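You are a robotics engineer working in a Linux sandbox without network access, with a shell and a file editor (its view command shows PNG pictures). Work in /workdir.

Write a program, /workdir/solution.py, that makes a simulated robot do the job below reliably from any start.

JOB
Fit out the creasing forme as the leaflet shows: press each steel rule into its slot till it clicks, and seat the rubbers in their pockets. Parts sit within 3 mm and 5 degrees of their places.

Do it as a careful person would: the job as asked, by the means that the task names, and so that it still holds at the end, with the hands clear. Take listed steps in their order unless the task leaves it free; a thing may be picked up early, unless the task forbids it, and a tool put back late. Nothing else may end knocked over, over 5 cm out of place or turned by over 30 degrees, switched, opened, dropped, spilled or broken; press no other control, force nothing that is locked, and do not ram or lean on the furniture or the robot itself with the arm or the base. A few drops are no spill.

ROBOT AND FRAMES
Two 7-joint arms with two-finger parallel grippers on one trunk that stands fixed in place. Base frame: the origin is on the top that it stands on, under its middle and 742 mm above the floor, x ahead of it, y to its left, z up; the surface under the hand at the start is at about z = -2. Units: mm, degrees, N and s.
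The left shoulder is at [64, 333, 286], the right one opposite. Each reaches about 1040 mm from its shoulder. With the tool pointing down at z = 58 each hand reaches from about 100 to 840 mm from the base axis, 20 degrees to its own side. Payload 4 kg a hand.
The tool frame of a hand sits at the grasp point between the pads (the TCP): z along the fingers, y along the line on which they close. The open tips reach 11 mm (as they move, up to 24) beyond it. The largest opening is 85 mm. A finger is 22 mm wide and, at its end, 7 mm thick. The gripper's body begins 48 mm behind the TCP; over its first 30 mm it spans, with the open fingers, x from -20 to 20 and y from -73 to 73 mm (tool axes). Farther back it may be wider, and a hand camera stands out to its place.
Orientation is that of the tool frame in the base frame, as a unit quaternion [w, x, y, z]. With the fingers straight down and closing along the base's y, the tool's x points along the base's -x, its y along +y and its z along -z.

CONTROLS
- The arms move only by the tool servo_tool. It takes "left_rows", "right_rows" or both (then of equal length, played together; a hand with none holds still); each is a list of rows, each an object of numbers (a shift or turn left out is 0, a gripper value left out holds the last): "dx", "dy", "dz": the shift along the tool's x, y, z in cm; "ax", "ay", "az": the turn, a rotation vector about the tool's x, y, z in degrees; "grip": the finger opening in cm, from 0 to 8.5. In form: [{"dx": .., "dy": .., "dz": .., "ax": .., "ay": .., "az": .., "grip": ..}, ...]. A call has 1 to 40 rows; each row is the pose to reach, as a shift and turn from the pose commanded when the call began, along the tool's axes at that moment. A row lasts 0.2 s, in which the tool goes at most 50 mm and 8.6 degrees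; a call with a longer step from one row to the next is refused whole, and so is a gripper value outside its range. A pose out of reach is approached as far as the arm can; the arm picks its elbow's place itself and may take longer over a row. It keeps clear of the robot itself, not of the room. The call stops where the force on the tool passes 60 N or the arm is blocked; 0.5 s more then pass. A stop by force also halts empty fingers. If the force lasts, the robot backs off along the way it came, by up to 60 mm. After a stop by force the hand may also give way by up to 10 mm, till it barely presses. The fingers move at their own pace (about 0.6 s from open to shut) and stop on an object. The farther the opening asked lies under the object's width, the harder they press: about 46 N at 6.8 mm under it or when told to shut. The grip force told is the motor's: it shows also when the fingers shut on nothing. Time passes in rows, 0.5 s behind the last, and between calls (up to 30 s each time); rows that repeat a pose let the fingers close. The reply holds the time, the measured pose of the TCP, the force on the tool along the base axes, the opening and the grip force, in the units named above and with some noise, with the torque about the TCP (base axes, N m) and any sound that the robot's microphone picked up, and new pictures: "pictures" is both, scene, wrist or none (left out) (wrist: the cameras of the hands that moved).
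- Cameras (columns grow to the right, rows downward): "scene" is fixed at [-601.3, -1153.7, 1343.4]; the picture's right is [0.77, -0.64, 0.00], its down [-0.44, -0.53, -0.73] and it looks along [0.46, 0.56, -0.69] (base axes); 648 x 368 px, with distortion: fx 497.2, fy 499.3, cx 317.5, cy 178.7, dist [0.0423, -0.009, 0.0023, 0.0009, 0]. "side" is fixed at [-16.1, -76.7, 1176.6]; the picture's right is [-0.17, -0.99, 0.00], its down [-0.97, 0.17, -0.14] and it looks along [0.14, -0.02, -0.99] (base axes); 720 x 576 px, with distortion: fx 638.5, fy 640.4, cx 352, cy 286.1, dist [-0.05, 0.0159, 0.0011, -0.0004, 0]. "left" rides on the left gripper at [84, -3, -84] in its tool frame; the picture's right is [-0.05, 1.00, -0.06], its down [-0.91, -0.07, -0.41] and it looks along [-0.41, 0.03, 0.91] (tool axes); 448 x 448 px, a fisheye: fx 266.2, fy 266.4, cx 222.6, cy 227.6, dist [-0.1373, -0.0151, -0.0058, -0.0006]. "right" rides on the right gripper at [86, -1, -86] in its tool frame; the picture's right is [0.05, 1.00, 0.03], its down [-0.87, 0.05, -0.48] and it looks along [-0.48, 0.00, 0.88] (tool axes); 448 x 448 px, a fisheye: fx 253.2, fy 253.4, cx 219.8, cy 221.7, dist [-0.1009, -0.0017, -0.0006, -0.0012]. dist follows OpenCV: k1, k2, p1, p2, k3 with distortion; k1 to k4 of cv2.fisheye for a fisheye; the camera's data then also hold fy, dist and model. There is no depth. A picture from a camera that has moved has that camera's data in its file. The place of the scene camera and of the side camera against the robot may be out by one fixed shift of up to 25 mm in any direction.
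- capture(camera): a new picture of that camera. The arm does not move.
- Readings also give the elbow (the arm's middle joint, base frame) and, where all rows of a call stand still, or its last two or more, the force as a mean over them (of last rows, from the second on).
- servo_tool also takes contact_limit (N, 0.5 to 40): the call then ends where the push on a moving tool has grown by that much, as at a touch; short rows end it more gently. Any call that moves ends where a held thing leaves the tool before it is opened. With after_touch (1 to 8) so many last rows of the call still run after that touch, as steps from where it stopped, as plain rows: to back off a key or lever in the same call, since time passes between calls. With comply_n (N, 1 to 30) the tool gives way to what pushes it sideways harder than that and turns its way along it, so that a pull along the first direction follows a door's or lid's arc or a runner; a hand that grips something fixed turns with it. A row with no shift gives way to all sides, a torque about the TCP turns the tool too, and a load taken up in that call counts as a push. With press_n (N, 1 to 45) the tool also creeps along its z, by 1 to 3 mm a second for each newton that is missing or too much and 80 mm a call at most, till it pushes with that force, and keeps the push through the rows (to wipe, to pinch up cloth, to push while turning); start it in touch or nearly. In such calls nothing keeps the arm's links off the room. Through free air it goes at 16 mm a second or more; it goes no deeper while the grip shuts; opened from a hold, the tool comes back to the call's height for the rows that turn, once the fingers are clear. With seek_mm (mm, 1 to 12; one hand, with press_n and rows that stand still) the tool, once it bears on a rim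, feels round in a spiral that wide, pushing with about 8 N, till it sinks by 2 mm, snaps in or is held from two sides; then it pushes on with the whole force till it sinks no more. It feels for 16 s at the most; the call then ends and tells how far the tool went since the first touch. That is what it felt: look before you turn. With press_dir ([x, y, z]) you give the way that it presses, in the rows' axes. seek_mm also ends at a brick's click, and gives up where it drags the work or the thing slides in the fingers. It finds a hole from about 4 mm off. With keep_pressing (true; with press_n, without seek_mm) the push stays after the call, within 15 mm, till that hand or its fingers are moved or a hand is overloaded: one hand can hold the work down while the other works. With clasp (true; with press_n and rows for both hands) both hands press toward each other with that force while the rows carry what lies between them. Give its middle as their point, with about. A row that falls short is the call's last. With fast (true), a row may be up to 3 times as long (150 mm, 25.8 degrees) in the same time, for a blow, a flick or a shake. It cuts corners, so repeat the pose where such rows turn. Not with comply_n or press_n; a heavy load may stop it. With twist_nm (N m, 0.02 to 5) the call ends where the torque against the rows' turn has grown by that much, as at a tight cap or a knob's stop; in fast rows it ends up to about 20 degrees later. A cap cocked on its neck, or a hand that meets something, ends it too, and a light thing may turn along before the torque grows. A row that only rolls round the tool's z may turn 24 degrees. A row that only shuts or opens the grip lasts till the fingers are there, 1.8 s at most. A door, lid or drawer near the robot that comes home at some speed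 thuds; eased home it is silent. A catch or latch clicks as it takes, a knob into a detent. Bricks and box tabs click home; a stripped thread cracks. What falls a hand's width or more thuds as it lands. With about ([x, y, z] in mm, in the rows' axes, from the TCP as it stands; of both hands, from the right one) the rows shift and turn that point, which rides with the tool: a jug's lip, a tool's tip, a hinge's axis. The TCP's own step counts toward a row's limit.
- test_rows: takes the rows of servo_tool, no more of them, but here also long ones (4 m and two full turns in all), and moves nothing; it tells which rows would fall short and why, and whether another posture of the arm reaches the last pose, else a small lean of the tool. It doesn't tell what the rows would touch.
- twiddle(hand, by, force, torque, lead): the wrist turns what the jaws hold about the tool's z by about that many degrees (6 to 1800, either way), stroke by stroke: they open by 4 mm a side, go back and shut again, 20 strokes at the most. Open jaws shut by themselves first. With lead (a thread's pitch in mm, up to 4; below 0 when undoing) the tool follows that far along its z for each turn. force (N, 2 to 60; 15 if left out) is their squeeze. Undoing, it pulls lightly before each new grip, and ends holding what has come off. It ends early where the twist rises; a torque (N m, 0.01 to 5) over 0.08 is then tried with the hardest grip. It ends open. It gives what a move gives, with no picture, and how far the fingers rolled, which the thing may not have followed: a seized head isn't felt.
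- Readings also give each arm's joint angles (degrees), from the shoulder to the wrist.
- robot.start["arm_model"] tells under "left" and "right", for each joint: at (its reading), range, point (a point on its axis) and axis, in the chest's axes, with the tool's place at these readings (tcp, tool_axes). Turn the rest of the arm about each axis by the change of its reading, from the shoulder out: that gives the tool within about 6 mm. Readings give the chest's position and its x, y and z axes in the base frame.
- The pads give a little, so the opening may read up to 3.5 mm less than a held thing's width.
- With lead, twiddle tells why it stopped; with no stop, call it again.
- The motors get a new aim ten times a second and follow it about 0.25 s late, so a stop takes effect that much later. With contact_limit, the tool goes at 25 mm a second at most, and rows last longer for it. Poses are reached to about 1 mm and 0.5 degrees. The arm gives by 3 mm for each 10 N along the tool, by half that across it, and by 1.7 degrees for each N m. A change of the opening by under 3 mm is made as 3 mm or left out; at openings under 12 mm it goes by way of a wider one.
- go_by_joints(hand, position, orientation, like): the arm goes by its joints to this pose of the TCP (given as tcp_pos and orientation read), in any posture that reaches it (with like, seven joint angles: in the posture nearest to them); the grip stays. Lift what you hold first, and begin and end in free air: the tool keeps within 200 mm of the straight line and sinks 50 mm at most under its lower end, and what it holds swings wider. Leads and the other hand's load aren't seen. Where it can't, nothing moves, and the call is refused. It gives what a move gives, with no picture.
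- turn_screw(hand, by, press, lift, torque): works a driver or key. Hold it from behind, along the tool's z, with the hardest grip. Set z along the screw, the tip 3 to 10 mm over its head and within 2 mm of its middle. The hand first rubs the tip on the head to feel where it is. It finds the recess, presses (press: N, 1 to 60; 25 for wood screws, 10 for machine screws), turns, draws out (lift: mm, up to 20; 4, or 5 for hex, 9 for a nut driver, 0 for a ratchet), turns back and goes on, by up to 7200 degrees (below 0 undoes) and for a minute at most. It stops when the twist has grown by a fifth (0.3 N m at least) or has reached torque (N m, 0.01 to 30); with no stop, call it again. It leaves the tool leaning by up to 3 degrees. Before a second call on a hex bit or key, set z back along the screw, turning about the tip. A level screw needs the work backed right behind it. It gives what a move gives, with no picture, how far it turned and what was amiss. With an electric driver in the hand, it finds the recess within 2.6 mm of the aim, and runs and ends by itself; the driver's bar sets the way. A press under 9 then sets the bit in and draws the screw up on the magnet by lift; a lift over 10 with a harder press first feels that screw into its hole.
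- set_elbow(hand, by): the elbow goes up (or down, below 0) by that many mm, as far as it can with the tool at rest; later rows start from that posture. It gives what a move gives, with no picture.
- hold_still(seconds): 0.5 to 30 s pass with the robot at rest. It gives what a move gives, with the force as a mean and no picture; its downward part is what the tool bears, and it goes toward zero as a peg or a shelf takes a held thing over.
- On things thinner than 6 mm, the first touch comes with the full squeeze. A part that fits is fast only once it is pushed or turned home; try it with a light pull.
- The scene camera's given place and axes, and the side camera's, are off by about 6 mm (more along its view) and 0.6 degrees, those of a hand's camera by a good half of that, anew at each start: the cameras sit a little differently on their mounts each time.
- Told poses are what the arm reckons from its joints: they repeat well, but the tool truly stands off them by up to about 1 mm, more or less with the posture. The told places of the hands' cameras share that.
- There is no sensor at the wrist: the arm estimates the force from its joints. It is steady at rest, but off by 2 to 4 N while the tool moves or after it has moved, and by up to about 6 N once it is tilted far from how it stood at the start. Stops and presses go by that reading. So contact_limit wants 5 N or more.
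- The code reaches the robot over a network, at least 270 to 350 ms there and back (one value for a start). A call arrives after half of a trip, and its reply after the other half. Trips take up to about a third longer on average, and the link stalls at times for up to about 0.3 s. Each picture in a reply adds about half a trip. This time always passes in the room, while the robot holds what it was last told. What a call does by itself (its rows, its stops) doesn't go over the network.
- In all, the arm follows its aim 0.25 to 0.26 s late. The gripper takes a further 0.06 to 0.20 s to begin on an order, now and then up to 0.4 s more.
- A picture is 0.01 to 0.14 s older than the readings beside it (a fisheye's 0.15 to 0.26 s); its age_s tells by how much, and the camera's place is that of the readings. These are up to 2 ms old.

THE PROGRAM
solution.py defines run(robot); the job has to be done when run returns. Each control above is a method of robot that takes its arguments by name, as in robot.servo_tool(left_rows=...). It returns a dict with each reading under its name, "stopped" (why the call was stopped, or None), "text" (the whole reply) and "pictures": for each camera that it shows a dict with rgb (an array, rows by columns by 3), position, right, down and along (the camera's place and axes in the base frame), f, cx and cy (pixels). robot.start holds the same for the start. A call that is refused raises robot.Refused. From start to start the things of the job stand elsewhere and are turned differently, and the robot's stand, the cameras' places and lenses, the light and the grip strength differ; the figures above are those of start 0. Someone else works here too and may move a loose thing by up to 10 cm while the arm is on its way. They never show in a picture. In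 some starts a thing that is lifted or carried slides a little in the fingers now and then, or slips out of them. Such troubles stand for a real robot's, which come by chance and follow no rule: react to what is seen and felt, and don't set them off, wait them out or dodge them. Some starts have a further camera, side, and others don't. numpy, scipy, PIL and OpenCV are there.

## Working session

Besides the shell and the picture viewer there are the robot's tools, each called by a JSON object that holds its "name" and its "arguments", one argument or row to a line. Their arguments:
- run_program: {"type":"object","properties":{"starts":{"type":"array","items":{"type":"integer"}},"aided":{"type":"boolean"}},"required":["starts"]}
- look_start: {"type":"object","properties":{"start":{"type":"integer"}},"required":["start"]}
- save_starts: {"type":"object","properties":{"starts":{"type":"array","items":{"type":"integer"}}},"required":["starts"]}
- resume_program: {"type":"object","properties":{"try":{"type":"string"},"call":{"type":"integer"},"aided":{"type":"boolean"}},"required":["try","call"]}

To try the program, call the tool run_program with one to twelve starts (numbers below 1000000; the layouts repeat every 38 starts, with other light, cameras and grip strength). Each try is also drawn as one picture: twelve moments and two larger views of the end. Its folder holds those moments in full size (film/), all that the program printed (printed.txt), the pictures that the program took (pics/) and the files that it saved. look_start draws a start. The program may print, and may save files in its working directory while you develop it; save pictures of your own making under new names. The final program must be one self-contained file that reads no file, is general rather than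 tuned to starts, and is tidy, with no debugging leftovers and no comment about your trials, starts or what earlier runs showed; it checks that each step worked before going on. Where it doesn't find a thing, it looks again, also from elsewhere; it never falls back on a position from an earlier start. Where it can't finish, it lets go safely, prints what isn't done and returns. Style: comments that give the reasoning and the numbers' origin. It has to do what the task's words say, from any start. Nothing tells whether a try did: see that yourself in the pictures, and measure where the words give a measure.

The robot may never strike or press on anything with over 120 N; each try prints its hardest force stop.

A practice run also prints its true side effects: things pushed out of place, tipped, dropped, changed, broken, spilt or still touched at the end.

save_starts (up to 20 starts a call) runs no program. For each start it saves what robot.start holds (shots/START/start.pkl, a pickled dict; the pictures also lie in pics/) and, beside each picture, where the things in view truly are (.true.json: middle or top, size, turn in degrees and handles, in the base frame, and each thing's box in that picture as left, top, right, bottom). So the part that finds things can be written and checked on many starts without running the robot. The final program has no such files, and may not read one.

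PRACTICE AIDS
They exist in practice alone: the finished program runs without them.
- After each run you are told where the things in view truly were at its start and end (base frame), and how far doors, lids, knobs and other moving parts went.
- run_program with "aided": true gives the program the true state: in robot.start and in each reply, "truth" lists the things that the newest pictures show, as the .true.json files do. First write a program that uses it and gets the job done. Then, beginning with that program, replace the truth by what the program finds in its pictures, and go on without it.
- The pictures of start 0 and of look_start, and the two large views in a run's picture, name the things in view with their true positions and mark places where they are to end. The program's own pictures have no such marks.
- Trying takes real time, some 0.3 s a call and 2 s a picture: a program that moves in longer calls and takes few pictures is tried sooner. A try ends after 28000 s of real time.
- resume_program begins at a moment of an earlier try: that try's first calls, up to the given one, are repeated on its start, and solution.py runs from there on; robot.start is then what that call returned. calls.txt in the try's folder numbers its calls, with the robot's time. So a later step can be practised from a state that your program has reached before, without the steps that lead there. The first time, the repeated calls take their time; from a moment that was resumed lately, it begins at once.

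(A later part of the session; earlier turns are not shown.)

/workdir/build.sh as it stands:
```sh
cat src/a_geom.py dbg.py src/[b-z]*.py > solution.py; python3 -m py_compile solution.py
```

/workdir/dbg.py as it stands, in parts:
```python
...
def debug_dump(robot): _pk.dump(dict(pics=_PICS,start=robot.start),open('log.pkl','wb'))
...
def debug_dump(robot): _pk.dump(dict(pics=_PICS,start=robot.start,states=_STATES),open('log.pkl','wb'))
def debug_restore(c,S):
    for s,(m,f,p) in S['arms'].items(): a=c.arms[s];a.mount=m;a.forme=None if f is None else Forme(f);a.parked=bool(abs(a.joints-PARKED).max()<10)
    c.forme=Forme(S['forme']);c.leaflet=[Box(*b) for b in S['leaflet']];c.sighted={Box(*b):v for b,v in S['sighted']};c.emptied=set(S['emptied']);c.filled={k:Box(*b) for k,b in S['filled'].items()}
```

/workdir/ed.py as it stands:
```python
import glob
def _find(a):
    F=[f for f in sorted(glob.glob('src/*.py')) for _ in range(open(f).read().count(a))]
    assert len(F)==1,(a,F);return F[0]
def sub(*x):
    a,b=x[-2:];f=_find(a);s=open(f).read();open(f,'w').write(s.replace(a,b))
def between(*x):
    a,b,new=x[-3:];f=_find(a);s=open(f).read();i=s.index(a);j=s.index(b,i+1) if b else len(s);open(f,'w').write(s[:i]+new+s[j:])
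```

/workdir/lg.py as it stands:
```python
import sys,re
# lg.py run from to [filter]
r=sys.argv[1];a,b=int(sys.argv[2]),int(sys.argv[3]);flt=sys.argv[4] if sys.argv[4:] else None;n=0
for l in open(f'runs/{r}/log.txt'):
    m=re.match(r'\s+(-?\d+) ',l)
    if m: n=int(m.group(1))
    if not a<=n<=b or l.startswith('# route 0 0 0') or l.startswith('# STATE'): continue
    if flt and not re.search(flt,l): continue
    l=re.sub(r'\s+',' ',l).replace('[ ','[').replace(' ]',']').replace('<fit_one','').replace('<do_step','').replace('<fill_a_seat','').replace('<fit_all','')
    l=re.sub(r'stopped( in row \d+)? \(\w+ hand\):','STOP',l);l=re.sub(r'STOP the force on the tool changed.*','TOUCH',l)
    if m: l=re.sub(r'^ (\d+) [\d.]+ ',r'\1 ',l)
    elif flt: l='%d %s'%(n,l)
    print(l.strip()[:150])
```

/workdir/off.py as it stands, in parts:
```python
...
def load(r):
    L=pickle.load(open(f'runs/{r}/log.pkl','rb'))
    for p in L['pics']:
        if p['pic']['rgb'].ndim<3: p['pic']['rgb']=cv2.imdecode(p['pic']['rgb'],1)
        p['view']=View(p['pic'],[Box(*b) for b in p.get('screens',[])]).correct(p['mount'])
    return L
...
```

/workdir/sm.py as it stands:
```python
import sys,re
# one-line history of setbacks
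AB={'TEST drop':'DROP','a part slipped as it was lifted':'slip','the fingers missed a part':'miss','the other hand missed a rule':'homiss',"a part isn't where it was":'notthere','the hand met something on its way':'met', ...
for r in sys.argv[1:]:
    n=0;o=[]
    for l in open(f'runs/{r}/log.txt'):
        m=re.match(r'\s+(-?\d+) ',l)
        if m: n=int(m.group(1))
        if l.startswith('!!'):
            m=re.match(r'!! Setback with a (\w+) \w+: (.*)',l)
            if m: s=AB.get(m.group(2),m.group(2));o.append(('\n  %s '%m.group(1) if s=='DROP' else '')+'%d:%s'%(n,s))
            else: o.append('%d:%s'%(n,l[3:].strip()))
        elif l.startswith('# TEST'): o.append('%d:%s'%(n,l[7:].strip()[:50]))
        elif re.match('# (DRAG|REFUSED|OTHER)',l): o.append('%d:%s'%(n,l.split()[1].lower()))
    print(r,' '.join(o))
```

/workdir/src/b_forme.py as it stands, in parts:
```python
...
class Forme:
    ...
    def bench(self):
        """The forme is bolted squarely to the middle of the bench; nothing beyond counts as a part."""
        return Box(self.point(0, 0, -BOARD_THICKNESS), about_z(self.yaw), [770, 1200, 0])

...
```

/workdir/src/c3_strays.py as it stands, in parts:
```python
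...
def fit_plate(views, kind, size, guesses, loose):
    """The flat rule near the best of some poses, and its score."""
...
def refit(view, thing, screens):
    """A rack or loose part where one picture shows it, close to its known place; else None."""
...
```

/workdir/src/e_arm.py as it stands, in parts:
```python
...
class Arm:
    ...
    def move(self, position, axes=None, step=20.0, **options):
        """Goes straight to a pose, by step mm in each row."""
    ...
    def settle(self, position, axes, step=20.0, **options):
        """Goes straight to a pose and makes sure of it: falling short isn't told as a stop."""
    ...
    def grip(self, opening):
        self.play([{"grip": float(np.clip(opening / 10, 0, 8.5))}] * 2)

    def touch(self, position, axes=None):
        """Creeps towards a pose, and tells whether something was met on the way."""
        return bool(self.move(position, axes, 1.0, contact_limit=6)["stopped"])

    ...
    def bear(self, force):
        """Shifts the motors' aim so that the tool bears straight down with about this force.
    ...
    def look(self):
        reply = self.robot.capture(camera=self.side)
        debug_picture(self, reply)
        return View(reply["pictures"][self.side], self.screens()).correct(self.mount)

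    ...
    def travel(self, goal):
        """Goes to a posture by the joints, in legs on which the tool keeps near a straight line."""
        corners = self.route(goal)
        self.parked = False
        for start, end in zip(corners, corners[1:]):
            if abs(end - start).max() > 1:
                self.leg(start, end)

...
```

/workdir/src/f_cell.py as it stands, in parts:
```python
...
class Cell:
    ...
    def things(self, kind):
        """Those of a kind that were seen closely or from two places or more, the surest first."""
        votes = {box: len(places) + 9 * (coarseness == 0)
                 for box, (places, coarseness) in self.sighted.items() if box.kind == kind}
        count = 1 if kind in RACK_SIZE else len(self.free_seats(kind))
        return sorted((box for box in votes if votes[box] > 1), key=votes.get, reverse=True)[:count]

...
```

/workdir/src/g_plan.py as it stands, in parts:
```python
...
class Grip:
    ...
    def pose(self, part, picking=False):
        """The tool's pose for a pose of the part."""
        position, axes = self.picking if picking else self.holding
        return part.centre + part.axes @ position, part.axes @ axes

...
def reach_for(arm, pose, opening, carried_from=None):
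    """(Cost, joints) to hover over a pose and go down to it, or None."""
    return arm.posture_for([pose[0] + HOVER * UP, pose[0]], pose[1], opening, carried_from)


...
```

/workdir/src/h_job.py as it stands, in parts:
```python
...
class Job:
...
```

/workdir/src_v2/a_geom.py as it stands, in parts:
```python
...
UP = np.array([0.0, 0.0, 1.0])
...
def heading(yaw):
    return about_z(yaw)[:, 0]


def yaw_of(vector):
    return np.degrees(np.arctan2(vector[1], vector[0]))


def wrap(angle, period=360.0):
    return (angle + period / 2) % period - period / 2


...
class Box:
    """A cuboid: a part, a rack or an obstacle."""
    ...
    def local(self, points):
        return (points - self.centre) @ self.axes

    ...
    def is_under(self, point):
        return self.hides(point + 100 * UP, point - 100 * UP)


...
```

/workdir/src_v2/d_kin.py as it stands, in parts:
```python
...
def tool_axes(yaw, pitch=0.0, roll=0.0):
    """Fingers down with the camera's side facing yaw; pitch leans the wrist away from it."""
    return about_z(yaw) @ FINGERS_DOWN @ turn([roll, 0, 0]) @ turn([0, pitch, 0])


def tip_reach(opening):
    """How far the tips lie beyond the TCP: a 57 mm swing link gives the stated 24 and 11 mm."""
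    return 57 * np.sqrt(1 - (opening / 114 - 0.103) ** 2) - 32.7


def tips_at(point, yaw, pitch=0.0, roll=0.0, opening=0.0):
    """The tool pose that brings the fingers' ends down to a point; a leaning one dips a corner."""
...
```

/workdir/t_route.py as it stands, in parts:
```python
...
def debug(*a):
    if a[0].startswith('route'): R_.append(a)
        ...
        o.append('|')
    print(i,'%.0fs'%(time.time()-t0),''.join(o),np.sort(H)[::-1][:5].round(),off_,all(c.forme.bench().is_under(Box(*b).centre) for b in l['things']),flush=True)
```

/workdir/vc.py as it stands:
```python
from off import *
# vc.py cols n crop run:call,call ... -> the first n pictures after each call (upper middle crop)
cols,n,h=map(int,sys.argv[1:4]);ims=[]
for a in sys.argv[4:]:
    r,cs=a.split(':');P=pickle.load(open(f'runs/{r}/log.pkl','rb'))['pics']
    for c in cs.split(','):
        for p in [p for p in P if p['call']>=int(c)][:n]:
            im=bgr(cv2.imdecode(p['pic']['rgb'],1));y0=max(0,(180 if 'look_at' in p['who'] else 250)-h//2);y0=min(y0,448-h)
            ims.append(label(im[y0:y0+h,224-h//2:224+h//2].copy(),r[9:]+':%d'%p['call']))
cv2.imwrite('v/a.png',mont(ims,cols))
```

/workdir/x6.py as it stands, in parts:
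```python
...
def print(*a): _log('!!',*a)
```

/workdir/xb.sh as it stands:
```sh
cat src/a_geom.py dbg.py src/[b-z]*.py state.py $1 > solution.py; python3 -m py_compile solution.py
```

```bash
cd /workdir && sed -i 's/,flush=True)/)/' t_route.py; export OMP_NUM_THREADS=1 OPENBLAS_NUM_THREADS=1; (python3 t_route.py $(seq 0 13) > o1.txt 2>&1 &) ; timeout 550 python3 t_route.py $(seq 14 27) > o2.txt 2>&1; sleep 20; cat o1.txt o2.txt
```

```text
0 27s RRRR|.Lm8(-20)LLL|*Rs8(45)LL.L|LL.RR|RR| [165. 112. 110. 108. 108.] 18 False
1 18s LLLL|LLLL|LLLL|.*LLLR|RL| [118. 117. 117.  99.  99.] 18 False
2 13s Rl11(10)Rl8(0)RR|RLLL|LLLL|Rr8(E45)RRL|LR| [183. 134. 130. 105. 105.] 18 False
3 14s LLLL|LLLL|LLLL|LRr7(-20)L*L|LL| [103. 103. 102. 102. 102.] 18 False
4 12s LLLL|LLLL|LLLL|Lr10(E0)LLR|RL| [125. 123. 114. 113. 109.] 18 False
5 15s RRRR|RLLL|LLLR|RR*LL|LR| [161. 127. 120. 119. 118.] 18 False
6 17s RRRR|.LLLL|LLLL|RRRR|RL| [118. 116. 102. 102. 102.] 18 False
7 22s RRRR|.Lm12(45)LLL|L*Rs8(45)LL|LLRR|RR| [140. 126. 124. 123. 116.] 18 False
8 12s RRRR|RRRR|RRRR|RRRL|LL| [126. 108. 107. 106. 105.] 18 False
9 21s RRRR|RLLL|LLLR|.*RRRL|LR| [129. 123. 116. 107. 106.] 18 False
10 14s RRRR|Lm8(45)RRR|RRLL|LLRFAIL red [(array([475., -45.]), array([ -54., -107.]))]|RL| [135. 130. 113. 111. 111.] 17 False
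11 14s LLLR|RRRR|RRRR|Lr9(E-10)LLL|LL| [155. 128. 124. 123. 122.] 18 False
12 16s LL.RR|RRLL|LLLL|LLLR|RR| [131. 125. 123. 123. 122.] 18 False
13 13s RRRR|RRRR|RRRR|RRRR|RL| [122. 121. 119. 116. 116.] 18 False
14 22s RRRR|*Rm8(45).LLL|LRRR|Lr8(E-30)LLL|LR| [138. 131. 128. 121. 120.] 18 False
15 16s LLLL|.RRRR|RRRR|RRRR|RL| [119. 118. 116. 102. 101.] 18 False
16 12s LLRR|RLLL|LLLL|LLLR|RL| [130. 129. 115. 107. 106.] 18 False
17 17s LLLL|LLLL|*Rs10(45)LLL|LRRR|RR| [126. 124. 121. 118. 107.] 18 False
18 11s RRRR|RRRR|RRRL|LLLL|LL| [121. 103. 103. 103. 102.] 18 False
19 12s LLRR|RRRL|LLLL|LLLL|LR| [129. 121. 105. 104. 103.] 18 False
20 16s R.LLL|RRRR|RRRR|RRRL|LR| [175. 119. 118. 116. 116.] 18 False
21 20s RRRR|.*Lm9(45)LLL|LLLL|LLLR|RR| [114. 106. 105. 103. 103.] 18 False
22 33s *L.RRR|LLLL|LLLL|.*L*LLR|L*L| [127. 120. 119. 118. 116.] 18 False
23 16s RRRR|RLLL|LLLR|Rr7(45)RRR|R.L| [119. 100.  98.  98.  98.] 18 False
24 17s RRRR|RLLL|LLLL|Lr8(E-30)LLR|L*L| [145. 120. 115. 113. 111.] 18 False
25 12s LRRR|RRRL|LLLL|LLLL|LL| [158. 122. 117. 114. 114.] 18 False
26 12s LLLL|LRRR|RRRR|RLLL|LR| [177. 120. 118. 115. 115.] 18 False
27 16s LLLL|LLLR|RRRR|RRRL|L.R| [179. 124. 123. 123. 109.] 18 False
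```

```bash
cd /workdir && python3 - <<'EOF'
from ed import *
sub('[770, 1200, 0]','[770, 1200, 40]')
EOF
cat > t_b.py <<'EOF'
from off import *
Ls=pickle.load(open('layouts.pkl','rb'))
for i,l in Ls.items():
    f=Forme(l['forme']);P=np.array([f.bench().local(Box(*b).centre) for b in l['things']])
    print(i,f.pose[:2].round(),'%.0f'%f.yaw,P.min(0)[:2].round(),P.max(0)[:2].round(),'robot',f.bench().local(np.zeros(3))[:2].round(),all(f.bench().is_under(Box(*b).centre) for b in l['things']))
EOF
python3 t_b.py; sh build.sh
```

```text
0 [280. -57.] -2 [-168. -461.] [ 94. 440.] robot [-282.   48.] True
1 [364.  67.] -4 [-208. -267.] [250. 362.] robot [-358.  -94.] True
2 [510. -52.] 84 [-178. -437.] [240. 453.] robot [  0. 513.] True
3 [357.  25.] 2 [-242. -262.] [259. 428.] robot [-358.  -14.] True
4 [352.  79.] -5 [-195. -326.] [193. 371.] robot [-344. -107.] True
5 [351. -23.] -1 [-167. -324.] [275. 467.] robot [-351.   18.] True
6 [294. -32.] -0 [-250. -337.] [173. 337.] robot [-294.   30.] True
7 [308. -73.] -5 [-264. -474.] [148. 438.] robot [-314.   44.] True
8 [328. -26.] 1 [-275. -313.] [ 45. 442.] robot [-328.   34.] True
9 [335. -80.] 1 [-186. -281.] [184. 426.] robot [-333.   87.] True
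10 [358.  71.] -4 [-168. -311.] [125. 312.] robot [-352.  -95.] True
11 [331.  82.] -2 [-151. -395.] [173. 389.] robot [-329.  -91.] True
12 [342.  76.] 7 [-240. -344.] [ 80. 390.] robot [-348.  -36.] True
13 [324.   9.] 2 [-223. -338.] [ 48. 319.] robot [-324.    3.] True
14 [329. -95.] -5 [-221. -324.] [259. 307.] robot [-336.   65.] True
15 [344.  11.] -7 [-172. -359.] [113. 434.] robot [-340.  -52.] True
16 [302.  53.] -3 [-164. -389.] [161. 453.] robot [-299.  -69.] True
17 [324. -48.] -3 [-190. -363.] [145. 429.] robot [-326.   33.] True
18 [356.  17.] -0 [-262. -318.] [151. 431.] robot [-356.  -19.] True
19 [362.  54.] 7 [-275. -410.] [119. 462.] robot [-366.  -13.] True
20 [348. -44.] 6 [-203. -257.] [234. 410.] robot [-341.   82.] True
21 [318. -17.] 1 [-203. -391.] [109. 323.] robot [-318.   21.] True
22 [282. 118.] 3 [-121. -299.] [281. 454.] robot [-288. -102.] True
23 [303. -27.] 5 [-201. -370.] [113. 365.] robot [-300.   53.] True
24 [273. -20.] 0 [-193. -311.] [241. 411.] robot [-273.   20.] True
25 [313.  62.] -6 [-156. -432.] [200. 384.] robot [-305.  -93.] True
26 [358. -56.] 1 [-280. -319.] [146. 384.] robot [-357.   62.] True
27 [339.   0.] -5 [-165. -313.] [247. 366.] robot [-338.  -29.] True
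```

{"name": "run_program", "arguments": {
  "starts": [0,3,6,8,9,11,12,13],
  "aided": true
}}

```text
start 0: the program ran to its end; ended at 1112 s after 434 calls; force stops 0; side effects: none; picture: runs/024_start0/film.png
truly, at the start (base frame, mm): ejection rubber middle [250.0, -518.0, 7.0], turned -25.0 degrees; ejection rubber middle [265.0, 383.0, 7.0], turned -136.0 degrees; ejection rubber middle [163.0, 336.0, 7.0], turned -76.0 degrees; ejection rubber middle [366.0, -308.0, 7.0], turned -23.0 degrees; ejection rubber middle [122.0, 237.0, 7.0], turned 53.0 degrees; ejection rubber middle [343.0, 209.0, 7.0], turned -77.0 degrees; long creasing rule middle [256.0, 248.0, 18.0], turned 78.0 degrees; long creasing rule middle [248.0, 213.0, 18.0], turned 78.0 degrees; long creasing rule middle [240.0, 177.0, 18.0], turned 78.0 degrees; long creasing rule middle [232.0, 142.0, 18.0], turned 78.0 degrees; medium creasing rule middle [168.0, -318.0, 18.0], turned 80.0 degrees; medium creasing rule middle [206.0, -325.0, 18.0], turned 80.0 degrees; medium creasing rule middle [244.0, -331.0, 18.0], turned 80.0 degrees; medium creasing rule middle [282.0, -338.0, 18.0], turned 80.0 degrees; short creasing rule middle [153.0, -409.0, 18.0], turned 80.0 degrees; short creasing rule middle [191.0, -415.0, 18.0], turned 80.0 degrees
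truly, at the end (base frame, mm): ejection rubber middle [282.0, -54.0, 23.0], turned 88.0 degrees; ejection rubber middle [279.0, -117.0, 23.0], turned 88.0 degrees; ejection rubber middle [284.0, 11.0, 23.0], turned -91.0 degrees; ejection rubber middle [277.0, -182.0, 23.0], turned -92.0 degrees; ejection rubber middle [363.0, 7.0, 23.0], turned 88.0 degrees; ejection rubber middle [200.0, -113.0, 23.0], turned -92.0 degrees; long creasing rule middle [283.0, -28.0, 17.0], turned 88.0 degrees; long creasing rule middle [285.0, 49.0, 17.0], turned 88.0 degrees; long creasing rule middle [281.0, -79.0, 17.0], turned 88.0 degrees; long creasing rule middle [278.0, -155.0, 17.0], turned 88.0 degrees; medium creasing rule middle [226.0, -115.0, 17.0], turned 88.0 degrees; medium creasing rule middle [337.0, 9.0, 17.0], turned 88.0 degrees; medium creasing rule middle [175.0, -113.0, 17.0], turned 88.0 degrees; medium creasing rule middle [388.0, 7.0, 17.0], turned 88.0 degrees; short creasing rule middle [330.0, -183.0, 17.0], turned -92.0 degrees; short creasing rule middle [228.0, -51.0, 17.0], turned -92.0 degrees
All rules are clicked in and all rubbers seated.

start 3: the program ran to its end; ended at 1259 s after 542 calls; force stops 0; side effects: none; picture: runs/024_start3/film.png
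truly, at the start (base frame, mm): ejection rubber middle [607.0, 330.0, 1.0], turned 157.0 degrees; ejection rubber middle [292.0, 452.0, 1.0], turned -115.0 degrees; ejection rubber middle [108.0, 258.0, 1.0], turned 66.0 degrees; ejection rubber middle [400.0, 384.0, 1.0], turned 158.0 degrees; ejection rubber middle [151.0, -198.0, 1.0], turned -60.0 degrees; ejection rubber middle [475.0, -179.0, 1.0], turned -132.0 degrees; long creasing rule middle [300.0, 344.0, 13.0], turned 107.0 degrees; long creasing rule middle [310.0, 309.0, 13.0], turned 107.0 degrees; long creasing rule middle [321.0, 275.0, 13.0], turned 107.0 degrees; long creasing rule middle [331.0, 240.0, 13.0], turned 107.0 degrees; medium creasing rule middle [252.0, -197.0, 13.0], turned 87.0 degrees; medium creasing rule middle [290.0, -199.0, 13.0], turned 87.0 degrees; medium creasing rule middle [328.0, -201.0, 13.0], turned 87.0 degrees; medium creasing rule middle [367.0, -203.0, 13.0], turned 87.0 degrees; short creasing rule middle [248.0, -288.0, 13.0], turned 87.0 degrees; short creasing rule middle [286.0, -290.0, 13.0], turned 87.0 degrees
truly, at the end (base frame, mm): ejection rubber middle [343.0, 50.0, 17.0], turned -88.0 degrees; ejection rubber middle [344.0, -13.0, 18.0], turned 92.0 degrees; ejection rubber middle [340.0, 114.0, 17.0], turned 92.0 degrees; ejection rubber middle [346.0, -77.0, 17.0], turned 92.0 degrees; ejection rubber middle [418.0, 116.0, 18.0], turned 92.0 degrees; ejection rubber middle [267.0, -16.0, 17.0], turned -88.0 degrees; long creasing rule middle [339.0, 152.0, 12.0], turned 92.0 degrees; long creasing rule middle [341.0, 75.0, 12.0], turned 92.0 degrees; long creasing rule middle [343.0, 25.0, 12.0], turned 92.0 degrees; long creasing rule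 middle [346.0, -51.0, 12.0], turned 92.0 degrees; medium creasing rule middle [241.0, -17.0, 12.0], turned 92.0 degrees; medium creasing rule middle [393.0, 115.0, 12.0], turned 92.0 degrees; medium creasing rule middle [291.0, -15.0, 12.0], turned 92.0 degrees; medium creasing rule middle [444.0, 117.0, 12.0], turned 92.0 degrees; short creasing rule middle [395.0, 52.0, 12.0], turned 92.0 degrees; short creasing rule middle [289.0, 48.0, 12.0], turned 92.0 degrees
Setback with a short rule: the arm was stopped on its way
Setback with a red rubber: a part slipped as it was lifted
Setback with a green rubber: the fingers missed a part
All rules are clicked in and all rubbers seated.

start 6: the program ran to its end; ended at 1038 s after 444 calls; force stops 0; side effects: none; picture: runs/024_start6/film.png
truly, at the start (base frame, mm): ejection rubber middle [46.0, 247.0, 3.0], turned 152.0 degrees; ejection rubber middle [380.0, -370.0, 3.0], turned -83.0 degrees; ejection rubber middle [430.0, 283.0, 3.0], turned 39.0 degrees; ejection rubber middle [178.0, 180.0, 3.0], turned 98.0 degrees; ejection rubber middle [102.0, -191.0, 3.0], turned 66.0 degrees; ejection rubber middle [469.0, 204.0, 3.0], turned -104.0 degrees; long creasing rule middle [257.0, 353.0, 13.0], turned 84.0 degrees; long creasing rule middle [253.0, 321.0, 13.0], turned 84.0 degrees; long creasing rule middle [250.0, 290.0, 13.0], turned 84.0 degrees; long creasing rule middle [246.0, 258.0, 13.0], turned 84.0 degrees; medium creasing rule middle [181.0, -263.0, 13.0], turned 92.0 degrees; medium creasing rule middle [215.0, -262.0, 13.0], turned 92.0 degrees; medium creasing rule middle [249.0, -261.0, 13.0], turned 92.0 degrees; medium creasing rule middle [282.0, -260.0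, 13.0], turned 92.0 degrees; short creasing rule middle [184.0, -344.0, 13.0], turned 92.0 degrees; short creasing rule middle [218.0, -343.0, 13.0], turned 92.0 degrees
truly, at the end (base frame, mm): ejection rubber middle [291.0, 41.0, 17.0], turned 89.0 degrees; ejection rubber middle [290.0, -72.0, 18.0], turned 90.0 degrees; ejection rubber middle [290.0, -16.0, 18.0], turned 89.0 degrees; ejection rubber middle [289.0, -128.0, 17.0], turned 90.0 degrees; ejection rubber middle [220.0, -72.0, 18.0], turned 90.0 degrees; ejection rubber middle [360.0, 39.0, 18.0], turned 90.0 degrees; long creasing rule middle [291.0, 74.0, 13.0], turned 89.0 degrees; long creasing rule middle [290.0, 6.0, 13.0], turned 89.0 degrees; long creasing rule middle [290.0, -39.0, 13.0], turned 90.0 degrees; long creasing rule middle [289.0, -106.0, 13.0], turned 89.0 degrees; medium creasing rule middle [243.0, -72.0, 13.0], turned 90.0 degrees; medium creasing rule middle [337.0, 40.0, 13.0], turned 89.0 degrees; medium creasing rule middle [198.0, -71.0, 13.0], turned 90.0 degrees; medium creasing rule middle [382.0, 39.0, 13.0], turned 89.0 degrees; short creasing rule middle [336.0, -129.0, 13.0], turned 89.0 degrees; short creasing rule middle [243.0, -16.0, 13.0], turned 90.0 degrees
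All rules are clicked in and all rubbers seated.

start 8: the program ran to its end; ended at 1189 s after 470 calls; force stops 0; side effects: none; picture: runs/024_start8/film.png
truly, at the start (base frame, mm): ejection rubber middle [325.0, 416.0, 6.0], turned 75.0 degrees; ejection rubber middle [72.0, 79.0, 6.0], turned -26.0 degrees; ejection rubber middle [76.0, 185.0, 6.0], turned 164.0 degrees; ejection rubber middle [132.0, -13.0, 6.0], turned -152.0 degrees; ejection rubber middle [57.0, -166.0, 6.0], turned -167.0 degrees; ejection rubber middle [199.0, -315.0, 6.0], turned -42.0 degrees; long creasing rule middle [379.0, -389.0, 16.0], turned -92.0 degrees; long creasing rule middle [380.0, -355.0, 16.0], turned -92.0 degrees; long creasing rule middle [381.0, -322.0, 16.0], turned -92.0 degrees; long creasing rule middle [382.0, -288.0, 16.0], turned -92.0 degrees; medium creasing rule middle [302.0, 247.0, 16.0], turned 100.0 degrees; medium creasing rule middle [267.0, 241.0, 16.0], turned 100.0 degrees; medium creasing rule middle [232.0, 235.0, 16.0], turned 100.0 degrees; medium creasing rule middle [197.0, 229.0, 16.0], turned 100.0 degrees; short creasing rule middle [288.0, 331.0, 16.0], turned 100.0 degrees; short creasing rule middle [253.0, 325.0, 16.0], turned 100.0 degrees
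truly, at the end (base frame, mm): ejection rubber middle [325.0, 416.0, 6.0], turned 75.0 degrees; ejection rubber middle [72.0, 79.0, 6.0], turned -26.0 degrees; ejection rubber middle [76.0, 185.0, 6.0], turned 164.0 degrees; ejection rubber middle [132.0, -13.0, 6.0], turned -152.0 degrees; ejection rubber middle [57.0, -166.0, 6.0], turned -167.0 degrees; ejection rubber middle [199.0, -315.0, 6.0], turned -42.0 degrees; long creasing rule middle [318.0, 85.0, 16.0], turned 91.0 degrees; long creasing rule middle [319.0, 13.0, 16.0], turned -89.0 degrees; long creasing rule middle [322.0, -106.0, 16.0], turned -89.0 degrees; long creasing rule middle [321.0, -34.0, 16.0], turned -89.0 degrees; medium creasing rule middle [416.0, 52.0, 16.0], turned 91.0 degrees; medium creasing rule middle [368.0, 50.0, 16.0], turned 92.0 degrees; medium creasing rule middle [272.0, -71.0, 16.0], turned 91.0 degrees; medium creasing rule middle [224.0, -72.0, 16.0], turned 91.0 degrees; short creasing rule middle [288.0, 331.0, 16.0], turned 100.0 degrees; short creasing rule middle [253.0, 325.0, 16.0], turned 100.0 degrees
Setback with a medium rule: the arm was stopped on its way
Setback with a short rule: the arm was stopped on its way
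Setback with a short rule: the arm was stopped on its way
Setback with a short rule: the hands find no way to pass a rule
Setback with a short rule: the hands find no way to pass a rule
Setback with a short rule: the hands find no way to pass a rule
Setback with a short rule: the hands find no way to pass a rule
Setback with a short rule: the hands find no way to pass a rule
Setback with a short rule: the hands find no way to pass a rule
Setback with a short rule: the hands find no way to pass a rule
Setback with a short rule: the hands find no way to pass a rule
Stopped: too many setbacks with a short rule.
Not done: 4 x short rule, 4 x red rubber, 2 x green rubber

start 9: the program ran to its end; ended at 994 s after 439 calls; force stops 0; side effects: none; picture: runs/024_start9/film.png
truly, at the start (base frame, mm): ejection rubber middle [308.0, 346.0, 4.0], turned -47.0 degrees; ejection rubber middle [488.0, 198.0, 4.0], turned 104.0 degrees; ejection rubber middle [159.0, -105.0, 4.0], turned 179.0 degrees; ejection rubber middle [526.0, -356.0, 4.0], turned -55.0 degrees; ejection rubber middle [170.0, 195.0, 4.0], turned -86.0 degrees; ejection rubber middle [152.0, -187.0, 4.0], turned 176.0 degrees; long creasing rule middle [266.0, 280.0, 16.0], turned 88.0 degrees; long creasing rule middle [265.0, 243.0, 16.0], turned 88.0 degrees; long creasing rule middle [263.0, 207.0, 16.0], turned 88.0 degrees; long creasing rule middle [262.0, 170.0, 16.0], turned 88.0 degrees; medium creasing rule middle [209.0, -314.0, 16.0], turned 81.0 degrees; medium creasing rule middle [247.0, -320.0, 16.0], turned 81.0 degrees; medium creasing rule middle [285.0, -326.0, 16.0], turned 81.0 degrees; medium creasing rule middle [323.0, -332.0, 16.0], turned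 81.0 degrees; short creasing rule middle [194.0, -405.0, 16.0], turned 81.0 degrees; short creasing rule middle [232.0, -411.0, 16.0], turned 81.0 degrees
truly, at the end (base frame, mm): ejection rubber middle [336.0, 18.0, 21.0], turned -88.0 degrees; ejection rubber middle [338.0, -48.0, 21.0], turned 92.0 degrees; ejection rubber middle [340.0, -175.0, 21.0], turned 92.0 degrees; ejection rubber middle [339.0, -111.0, 21.0], turned -88.0 degrees; ejection rubber middle [416.0, 20.0, 21.0], turned -89.0 degrees; ejection rubber middle [259.0, -113.0, 21.0], turned -88.0 degrees; long creasing rule middle [335.0, 56.0, 15.0], turned 91.0 degrees; long creasing rule middle [337.0, -21.0, 15.0], turned 91.0 degrees; long creasing rule middle [338.0, -73.0, 15.0], turned 91.0 degrees; long creasing rule middle [340.0, -150.0, 15.0], turned 91.0 degrees; medium creasing rule middle [389.0, 19.0, 15.0], turned 92.0 degrees; medium creasing rule middle [234.0, -114.0, 15.0], turned 92.0 degrees; medium creasing rule middle [441.0, 20.0, 15.0], turned 91.0 degrees; medium creasing rule middle [286.0, -113.0, 15.0], turned 91.0 degrees; short creasing rule middle [391.0, -46.0, 15.0], turned 91.0 degrees; short creasing rule middle [284.0, -48.0, 15.0], turned -89.0 degrees
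Setback with a red rubber: the arm was stopped on its way
All rules are clicked in and all rubbers seated.

start 11: the program ran to its end; ended at 839 s after 307 calls; force stops 0; side effects: none; picture: runs/024_start11/film.png
truly, at the start (base frame, mm): ejection rubber middle [343.0, 268.0, 7.0], turned 87.0 degrees; ejection rubber middle [219.0, -310.0, 7.0], turned 67.0 degrees; ejection rubber middle [496.0, 365.0, 7.0], turned -41.0 degrees; ejection rubber middle [496.0, -235.0, 7.0], turned 56.0 degrees; ejection rubber middle [180.0, 53.0, 7.0], turned 126.0 degrees; ejection rubber middle [265.0, 473.0, 7.0], turned -152.0 degrees; long creasing rule middle [299.0, 409.0, 17.0], turned 92.0 degrees; long creasing rule middle [300.0, 376.0, 17.0], turned 92.0 degrees; long creasing rule middle [300.0, 344.0, 17.0], turned 92.0 degrees; long creasing rule middle [301.0, 311.0, 17.0], turned 92.0 degrees; medium creasing rule middle [302.0, -177.0, 17.0], turned 87.0 degrees; medium creasing rule middle [336.0, -179.0, 17.0], turned 87.0 degrees; medium creasing rule middle [371.0, -181.0, 17.0], turned 87.0 degrees; medium creasing rule middle [405.0, -182.0, 17.0], turned 87.0 degrees; short creasing rule middle [298.0, -260.0, 17.0], turned 87.0 degrees; short creasing rule middle [332.0, -261.0, 17.0], turned 87.0 degrees
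truly, at the end (base frame, mm): ejection rubber middle [343.0, 268.0, 7.0], turned 87.0 degrees; ejection rubber middle [219.0, -310.0, 7.0], turned 67.0 degrees; ejection rubber middle [496.0, 365.0, 7.0], turned -41.0 degrees; ejection rubber middle [496.0, -235.0, 7.0], turned 56.0 degrees; ejection rubber middle [180.0, 53.0, 7.0], turned 126.0 degrees; ejection rubber middle [265.0, 473.0, 7.0], turned -152.0 degrees; long creasing rule middle [299.0, 409.0, 17.0], turned 91.0 degrees; long creasing rule middle [340.0, 17.0, 16.0], turned -92.0 degrees; long creasing rule middle [393.0, 106.0, 17.0], turned -156.0 degrees; long creasing rule middle [342.0, 86.0, 16.0], turned -92.0 degrees; medium creasing rule middle [302.0, -177.0, 17.0], turned 87.0 degrees; medium creasing rule middle [336.0, -179.0, 17.0], turned 87.0 degrees; medium creasing rule middle [371.0, -181.0, 17.0], turned 87.0 degrees; medium creasing rule middle [405.0, -182.0, 17.0], turned 87.0 degrees; short creasing rule middle [298.0, -260.0, 17.0], turned 87.0 degrees; short creasing rule middle [332.0, -261.0, 17.0], turned 87.0 degrees
Setback with a long rule: the arm was stopped on its way
Setback with a long rule: the fingers missed a part
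Setback with a long rule: the fingers missed a part
Setback with a long rule: the fingers missed a part
Setback with a long rule: the fingers missed a part
Setback with a long rule: the fingers missed a part
Setback with a long rule: the fingers missed a part
Setback with a long rule: the fingers missed a part
Setback with a long rule: the fingers missed a part
Setback with a long rule: the fingers missed a part
Stopped: too many setbacks with a long rule.
Not done: 2 x long rule, 4 x medium rule, 4 x short rule, 4 x red rubber, 2 x green rubber

start 12: the program ran to its end; ended at 1014 s after 415 calls; force stops 0; side effects: none; picture: runs/024_start12/film.png
truly, at the start (base frame, mm): ejection rubber middle [82.0, 235.0, 6.0], turned 164.0 degrees; ejection rubber middle [393.0, 308.0, 6.0], turned -80.0 degrees; ejection rubber middle [377.0, 472.0, 6.0], turned -14.0 degrees; ejection rubber middle [425.0, -142.0, 6.0], turned -146.0 degrees; ejection rubber middle [419.0, -262.0, 6.0], turned -38.0 degrees; ejection rubber middle [149.0, 58.0, 6.0], turned -72.0 degrees; long creasing rule middle [198.0, 411.0, 16.0], turned 96.0 degrees; long creasing rule middle [201.0, 378.0, 16.0], turned 96.0 degrees; long creasing rule middle [205.0, 344.0, 16.0], turned 96.0 degrees; long creasing rule middle [208.0, 311.0, 16.0], turned 96.0 degrees; medium creasing rule middle [190.0, -174.0, 16.0], turned 95.0 degrees; medium creasing rule middle [226.0, -170.0, 16.0], turned 95.0 degrees; medium creasing rule middle [261.0, -167.0, 16.0], turned 95.0 degrees; medium creasing rule middle [297.0, -164.0, 16.0], turned 95.0 degrees; short creasing rule middle [199.0, -258.0, 16.0], turned 95.0 degrees; short creasing rule middle [234.0, -255.0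, 16.0], turned 95.0 degrees
truly, at the end (base frame, mm): ejection rubber middle [309.0, 161.0, 20.0], turned 97.0 degrees; ejection rubber middle [329.0, -16.0, 21.0], turned -83.0 degrees; ejection rubber middle [316.0, 101.0, 20.0], turned -84.0 degrees; ejection rubber middle [322.0, 43.0, 21.0], turned -84.0 degrees; ejection rubber middle [250.0, 35.0, 20.0], turned 96.0 degrees; ejection rubber middle [382.0, 169.0, 21.0], turned -83.0 degrees; long creasing rule middle [313.0, 125.0, 16.0], turned 97.0 degrees; long creasing rule middle [305.0, 196.0, 16.0], turned 97.0 degrees; long creasing rule middle [319.0, 78.0, 16.0], turned 96.0 degrees; long creasing rule middle [327.0, 8.0, 16.0], turned 97.0 degrees; medium creasing rule middle [405.0, 172.0, 16.0], turned 97.0 degrees; medium creasing rule middle [358.0, 166.0, 16.0], turned 97.0 degrees; medium creasing rule middle [227.0, 32.0, 16.0], turned 96.0 degrees; medium creasing rule middle [274.0, 37.0, 16.0], turned 97.0 degrees; short creasing rule middle [280.0, -22.0, 16.0], turned 96.0 degrees; short creasing rule middle [267.0, 96.0, 16.0], turned 97.0 degrees
All rules are clicked in and all rubbers seated.

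start 13: the program ran to its end; ended at 955 s after 409 calls; force stops 0; side effects: none; picture: runs/024_start13/film.png
truly, at the start (base frame, mm): ejection rubber middle [223.0, 316.0, 2.0], turned -77.0 degrees; ejection rubber middle [131.0, 276.0, 2.0], turned -88.0 degrees; ejection rubber middle [337.0, 329.0, 2.0], turned 122.0 degrees; ejection rubber middle [252.0, 247.0, 2.0], turned -95.0 degrees; ejection rubber middle [328.0, -163.0, 2.0], turned 178.0 degrees; ejection rubber middle [226.0, -199.0, 2.0], turned -110.0 degrees; long creasing rule middle [96.0, 220.0, 12.0], turned 89.0 degrees; long creasing rule middle [95.0, 188.0, 12.0], turned 89.0 degrees; long creasing rule middle [95.0, 155.0, 12.0], turned 89.0 degrees; long creasing rule middle [94.0, 123.0, 12.0], turned 89.0 degrees; medium creasing rule middle [348.0, -276.0, 12.0], turned 69.0 degrees; medium creasing rule middle [381.0, -288.0, 12.0], turned 69.0 degrees; medium creasing rule middle [413.0, -300.0, 12.0], turned 69.0 degrees; medium creasing rule middle [445.0, -313.0, 12.0], turned 69.0 degrees; short creasing rule middle [319.0, -353.0, 12.0], turned 69.0 degrees; short creasing rule middle [352.0, -365.0, 12.0], turned 69.0 degrees
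truly, at the end (base frame, mm): ejection rubber middle [321.0, -39.0, 17.0], turned -87.0 degrees; ejection rubber middle [315.0, 76.0, 17.0], turned -87.0 degrees; ejection rubber middle [318.0, 19.0, 17.0], turned 93.0 degrees; ejection rubber middle [323.0, -96.0, 17.0], turned -87.0 degrees; ejection rubber middle [250.0, -42.0, 17.0], turned -87.0 degrees; ejection rubber middle [385.0, 79.0, 17.0], turned -88.0 degrees; long creasing rule middle [313.0, 110.0, 12.0], turned 93.0 degrees; long creasing rule middle [319.0, -4.0, 12.0], turned 93.0 degrees; long creasing rule middle [322.0, -73.0, 12.0], turned 93.0 degrees; long creasing rule middle [317.0, 42.0, 12.0], turned 93.0 degrees; medium creasing rule middle [273.0, -41.0, 12.0], turned 93.0 degrees; medium creasing rule middle [363.0, 78.0, 12.0], turned 92.0 degrees; medium creasing rule middle [408.0, 81.0, 12.0], turned 93.0 degrees; medium creasing rule middle [227.0, -43.0, 12.0], turned 92.0 degrees; short creasing rule middle [371.0, -94.0, 12.0], turned 93.0 degrees; short creasing rule middle [365.0, 21.0, 12.0], turned 93.0 degrees
All rules are clicked in and all rubbers seated.
```

```bash
cd /workdir && python3 sm.py 024_start3 024_start8 024_start9 024_start11 && python3 lg.py 024_start11 90 175 | grep -v "go_by_joints\|route" | cut -c1-135
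```

```text
024_start3 276:stopped 393:slip 461:miss 542:All rules are clicked in and all rubbers seated.
024_start8 189:stopped 252:stopped 276:stopped 297:the hands find no way to pass a rule 324:the hands find no way to pass a rule 343:the hands find no way to pass a rule 364:the hands find no way to pass a rule 387:the hands find no way to pass a rule 416:the hands find no way to pass a rule 435:the hands find no way to pass a rule 456:the hands find no way to pass a rule 469:Stopped: too many setbacks with a short rule. 470:Not done: 4 x short rule, 4 x red rubber, 2 x green rubber
024_start9 342:stopped 439:All rules are clicked in and all rubbers seated.
024_start11 100:stopped 115:miss 141:miss 163:miss 183:miss 202:miss 225:miss 249:miss 269:miss 291:miss 306:Stopped: too many setbacks with a long rule. 307:Not done: 2 x long rule, 4 x medium rule, 4 x short rule, 4 x red rubber, 2 x green rubber
92 picture 18 take
# SEEN [0.05 -0.12 0.] -0.010386510245865566 1.0 0.303223108716031
93 l move<settle<take [306.4 343.7 63.] y-178.6 t10 g 13.9 0 F [0 0 1]
94 l move<settle<take [304.9 342.9 63.3] y-178.6 t10 g 13.9 0 F [0 0 1]
95 l move<settle<take [304.7 343.1 47.4] y-178.7 t10 g 13.9 0 F [0 0 1]
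96 l grip<take [304.8 343.1 47.5] y-178.7 t10 g 2.0 30 F [0 0 1]
97 l move<take [304.7 343.3 60.9] y-178.7 t10 g 2.0 30 F [0 0 0]
98 l move<take [304.5 343.5 107.5] y-178.6 t10 g 2.0 30 F [0 0 0]
!! Setback with a long rule: the arm was stopped on its way
101 l move<back_off<let_go [346.8 130.9 110.2] y-1.7 t11 g 0.0 29 F [-1 0 2]
103 l grip<look_at<look_round [309.7 89.5 132.7] y44.7 t15 g 84.8 0 F [0 0 1]
104 picture 19 look_at<look_round<look_for_rule
106 picture 20 look_at<look_round<look_for_rule
108 picture 21 look_at<look_round<look_for_rule
# plate [397.9 116.9 17.02 164.67 1.89 0.25] 0.67698526
# PLAN long left [397.93 116.89 18.06] [-0. 1. -0.] 270 0 12 [-39.21 26.77 -0.] 32.37611639141217
109 l grip<take [371.8 22.1 87.1] y100.4 t45 g 32.8 0 F [-1 0 1]
112 picture 22 take
# plate [398.17 116.84 19.02 165. 0. -0.] 0.6937021
113 l move<settle<take [436.1 106.7 52.8] y164.9 t12 g 32.8 0 F [0 0 0]
114 l move<touch<take [436.4 106.7 42.] y164.9 t12 g 32.8 0 F [0 0 2] TOUCH
115 l grip<take [436.4 106.6 44.1] y164.9 t12 g 18.0 0 F [0 0 1] STOP the held thing left the tool; the comman
!! Setback with a long rule: the fingers missed a part
116 l move<back_off<let_go [436.3 106.7 107.9] y164.9 t12 g 18.0 0 F [0 0 0]
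118 l grip<look_at<look_round [491.1 107.7 132.7] y179.8 t15 g 84.8 0 F [0 1 0]
119 picture 23 look_at<look_round<look_for_rule
123 picture 24 look_at<look_round<look_for_rule
128 picture 25 look_at<look_round<look_for_rule
# plate [396.95 121.19 16.97 158.97 1.06 0.22] 0.7546801
# PLAN long right [396.97 121.18 18.06] [0. 1. -0.] 270 0 12 [-39.21 26.77 -0.] 32.37611639141217
134 r grip<take [156.7 -713. 453.1] y-75.7 t0 g 32.8 0 F [1 -1 -2]
138 picture 26 take
# plate [397.17 121.78 18.16 159.02 0. -0.] 0.7241421
139 r move<settle<take [433.9 107.6 52.] y158.9 t12 g 32.8 0 F [0 -3 -1]
140 r move<touch<take [434.2 108. 41.6] y158.9 t12 g 32.8 0 F [-1 -1 0] TOUCH
141 r grip<take [434.1 108.6 43.6] y158.8 t12 g 18.0 0 F [1 -2 0] STOP the held thing left the tool; the comma
!! Setback with a long rule: the fingers missed a part
142 r move<back_off<let_go [434. 108.6 108.2] y158.9 t12 g 18.0 0 F [0 -1 -2]
148 picture 27 look_at<look_round<look_for_rule
152 picture 28 look_at<look_round<look_for_rule
156 picture 29 look_at<look_round<look_for_rule
# plate [395.84 119.89 17.51 155.44 0.99 -0.16] 0.76496357
# PLAN long left [395.86 119.89 18.06] [-0. 1. -0.] 270 180 12 [39.21 26.77 -0.] 32.37611639141217
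157 l grip<take [401.9 217.6 87.3] y-75.9 t45 g 32.5 0 F [0 2 1]
160 picture 30 take
# plate [396.19 119.83 19.02 155.28 0. -0.] 0.7749742
161 l move<settle<take [360.9 136.3 53.] y-24.7 t12 g 32.5 0 F [0 1 0]
162 l move<touch<take [359.8 136.2 42.1] y-24.7 t12 g 32.5 0 F [-1 2 2] TOUCH
163 l grip<take [361.2 136. 44.1] y-24.7 t12 g 17.7 0 F [0 1 3] STOP the held thing left the tool; the comman
!! Setback with a long rule: the fingers missed a part
164 l move<back_off<let_go [361.5 136.3 108.3] y-24.7 t12 g 17.7 0 F [-1 1 0]
166 l grip<look_at<look_round [324.4 91.7 132.7] y44.8 t15 g 85.2 0 F [-1 0 0]
167 picture 31 look_at<look_round<look_for_rule
169 picture 32 look_at<look_round<look_for_rule
171 picture 33 look_at<look_round<look_for_rule
# plate [397.48 115.96 17.84 159.86 0.06 0.03] 0.67429274
# PLAN long right [397.48 115.96 18.06] [-0. 1. 0.] 270 180 12 [39.21 26.77 -0.] 32.37611639141217
175 r grip<take [156.6 -712.3 453.3] y-75.8 t0 g 32.0 0 F [-1 0 -1]
```

```bash
cd /workdir && cat x5.py mkstate.py; grep -h "^# PINCH\|^PINCH\|!! PINCH" runs/02[0-2]*/log.txt | cut -c1-150 | head -70; python3 vc.py 4 1 300 024_start11:104,112,138,160
```

```text
def run(robot):
  try:
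    j=Job(robot);c=j.cell;debug_restore(c,_S)
    a=c.arms['right']
    a.press(20)
    r=a.play([{}]*2)
    for f in (30,30,40,40,46,50,54,54,54):
        F=np.array(r['right_ft_force'])
        s=((F-f*UP)*[0.2,0.2,0.4])@a.axes/10
        r=a.play([dict(zip(('dx','dy','dz'),(s*k).tolist())) for k in (0.33,0.66,1,1,1)])
        debug('STEP',f,s*10)
        if a.clicked: break
    a.ease();a.grip(14);a.move(a.position+15*UP,step=4)
  finally: debug_dump(robot)
from off import *
import off,base64
off.debug=off.debug_reply=lambda *a:None
L=load(sys.argv[1])
if L.get('states'):
    k=max(k for k in L['states'] if k<=int(sys.argv[2])) if sys.argv[2:] else min(L['states']);S=L['states'][k]
else:
    L=cal(sys.argv[1])
    class R: start=L['start']
    c=Cell(R);P=[p for p in L['pics'] if p['forme'] is None]
    for p in L['pics']:
        if p['forme'] is not None: a=c.arms[p['side']];a.mount=p['mount'];c.forme=a.forme=Forme(p['forme'])
    c.leaflet=find_leaflet([p['view'] for p in P],c.forme)
    for p in P: c.take_in(p['view'],p['f'])
    S=off._state(c)
open('state.py','w').write('import base64 as _b64\n_S=_pk.loads(_b64.b64decode(%r))\n'%base64.b64encode(pickle.dumps(S)))
```

View /workdir/v/a.png

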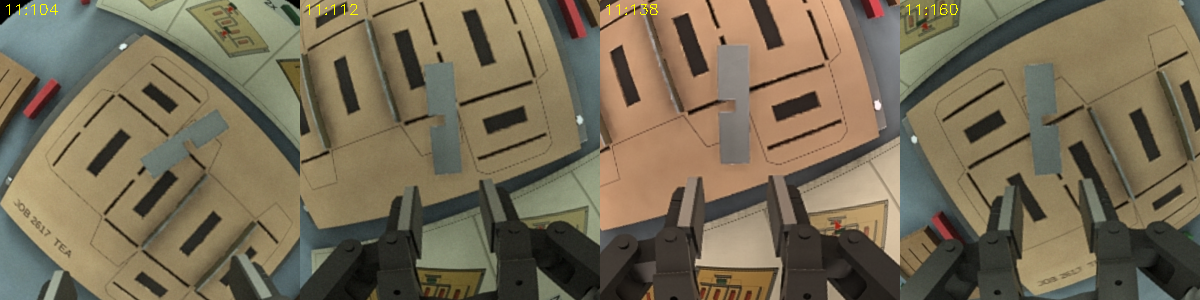

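```bash
cd /workdir && cat x4.py; for r in runs/021* runs/02[02]*; do echo $r; grep -c . $r/log.txt; done; grep -h "^# [A-Z]" runs/021_start5/log.txt | grep -v STATE | cut -c1-110 | head -60
```

```text
def run(robot):
  try:
    j=Job(robot);c=j.cell;debug_restore(c,_S)
    a=c.arms['left'];f=a.forme;K='short';rule=c.things(K)[0];L,_,W=rule.size
    for ends,shift,roll,pitch,dyaw in [(1,0,0,4,0),(1,0,0,8,0),(1,0,0,12,0),(1,0,0,20,0),(1,0,0,-12,0),(1,0,1,12,3),(0,10,0,4,0),(0,10,0,8,0),(0,10,0,12,0),(0,-10,0,12,0),(0,-10,0,20,0),(0,-10,0,35,0),(0,10,0,-12,0),(0,-10,1,12,3),(0,-10,-1,20,-3),(0,-19,0,0,0)]:
        w=L if ends else W;slack=10
        a.grip(w+slack);v=a.look();rule=refit(v,rule,[]) or fit_plate([v],K,rule.size,np.random.default_rng(0).uniform([-60,-60,0,0,0,0],[60,60,0,180,0,0],(20000,6))+[*rule.centre+UP,0,0,0],False)
        yaw=min((rule.yaw+90*ends+k for k in (0,180)),key=lambda y:abs(wrap(y-yaw_of(a.axes[:,0])-30)))
        pos,ax=tips_at(np.r_[rule.centre[:2],f.table]+shift*heading(yaw),yaw+dyaw,pitch,roll,w+slack)
        a.move(pos+60*UP,ax);a.settle(pos+5*UP,ax);a.touch(pos-6*UP,ax);z=a.position[2];ext=tip_reach(w)-tip_reach(w+slack);t=turn_of(ax.T@a.axes)
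        a.grip(w-4.5)
        g=a.opening;dz=a.position[2]-z;t2=turn_of(ax.T@a.axes);F=a.force
        r=a.move(pos+14*UP,ax,3);r=a.move(pos+50*UP,ax,10)
        debug('RESULT',ends,shift,roll,pitch,dyaw,'gap %.1f touch %.1f rise %.1f'%(g-w,z-pos[2],dz-ext),F,a.holds,a.opening-w,r['left_grip_force'])
        if a.holds: a.look();a.move(pos+4*UP,ax,10);a.grip(w+10)
        a.move(pos+60*UP,tool_axes(yaw))
  finally: debug_dump(robot)
runs/021_start5
15
runs/020_start10
160
runs/022_start10
225
# STEP 30 [-0.78  0.46  4.28]
# STEP 30 [-0.8   0.7   1.12]
# STEP 40 [-0.74  0.4   4.84]
# STEP 40 [-0.86  0.69  0.75]
```

```bash
cd /workdir && cat > x7.py <<'EOF'
def run(robot):
  try:
    j=Job(robot);c=j.cell;debug_restore(c,_S)
    a=c.arms['left'];f=a.forme;K='long';rule=c.things(K)[0];L,_,W=rule.size;z0=f.origin[2];home=rule
    P=list(itertools.product((1.5,3,4.5),(0,6,12,25),(0,10),(-22,-33)))
    np.random.default_rng(0).shuffle(P)
    a.grip(W+10)
    pos,ax=tips_at(np.r_[rule.centre[:2],z0]-25*heading(rule.yaw),rule.yaw,0,0,W+10);a.travel(reach_for(a,(pos,ax),W+10)[1])
    for sq,pitch,push,shift in P:
        w=W;slack=10
        a.grip(w+slack);v=a.look();rule=refit(v,rule,[]) or fit_plate([v],K,rule.size,np.random.default_rng(0).uniform([-60,-60,0,0,0,0],[60,60,0,180,0,0],(20000,6))+[*rule.centre+UP,0,0,0],False)[0]
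        yaw=min((rule.yaw+k for k in (0,180)),key=lambda y:abs(wrap(y-yaw_of(a.axes[:,0]))))
        pos,ax=tips_at(np.r_[rule.centre[:2],z0]+shift*heading(yaw),yaw,pitch,0,w+slack)
        a.move(pos+60*UP,ax);a.settle(pos+5*UP,ax);a.touch(pos-6*UP,ax);z=a.position[2];ext=tip_reach(w)-tip_reach(w+slack)
        if push: a.bear(push)
        F0=a.force
        a.grip(w-sq)
        g=a.opening;dz=a.position[2]-z;F=a.force;h0=a.holds
        if push: a.bear(2)
        r=a.move(pos+14*UP,ax,3);r=a.move(pos+40*UP,ax,10)
        debug('RESULT',sq,pitch,push,shift,'gap %.1f touch %.1f rise %.1f'%(g-w,z-pos[2],dz-ext),F0[2],F[2],h0,a.holds,r['left_grip_force'])
        if a.holds:
            yaw=home.yaw;pos,ax=tips_at(np.r_[home.centre[:2],z0]+shift*heading(yaw),yaw,pitch,0,w+slack)
            a.move(pos+30*UP,ax,10);a.move(pos+3*UP,ax,10);a.grip(w+10);rule=home
        a.move(pos+60*UP,tool_axes(yaw))
  finally: debug_dump(robot)
EOF
python3 mkstate.py 024_start11 108 && sh xb.sh x7.py
```

```text
(no output)
```

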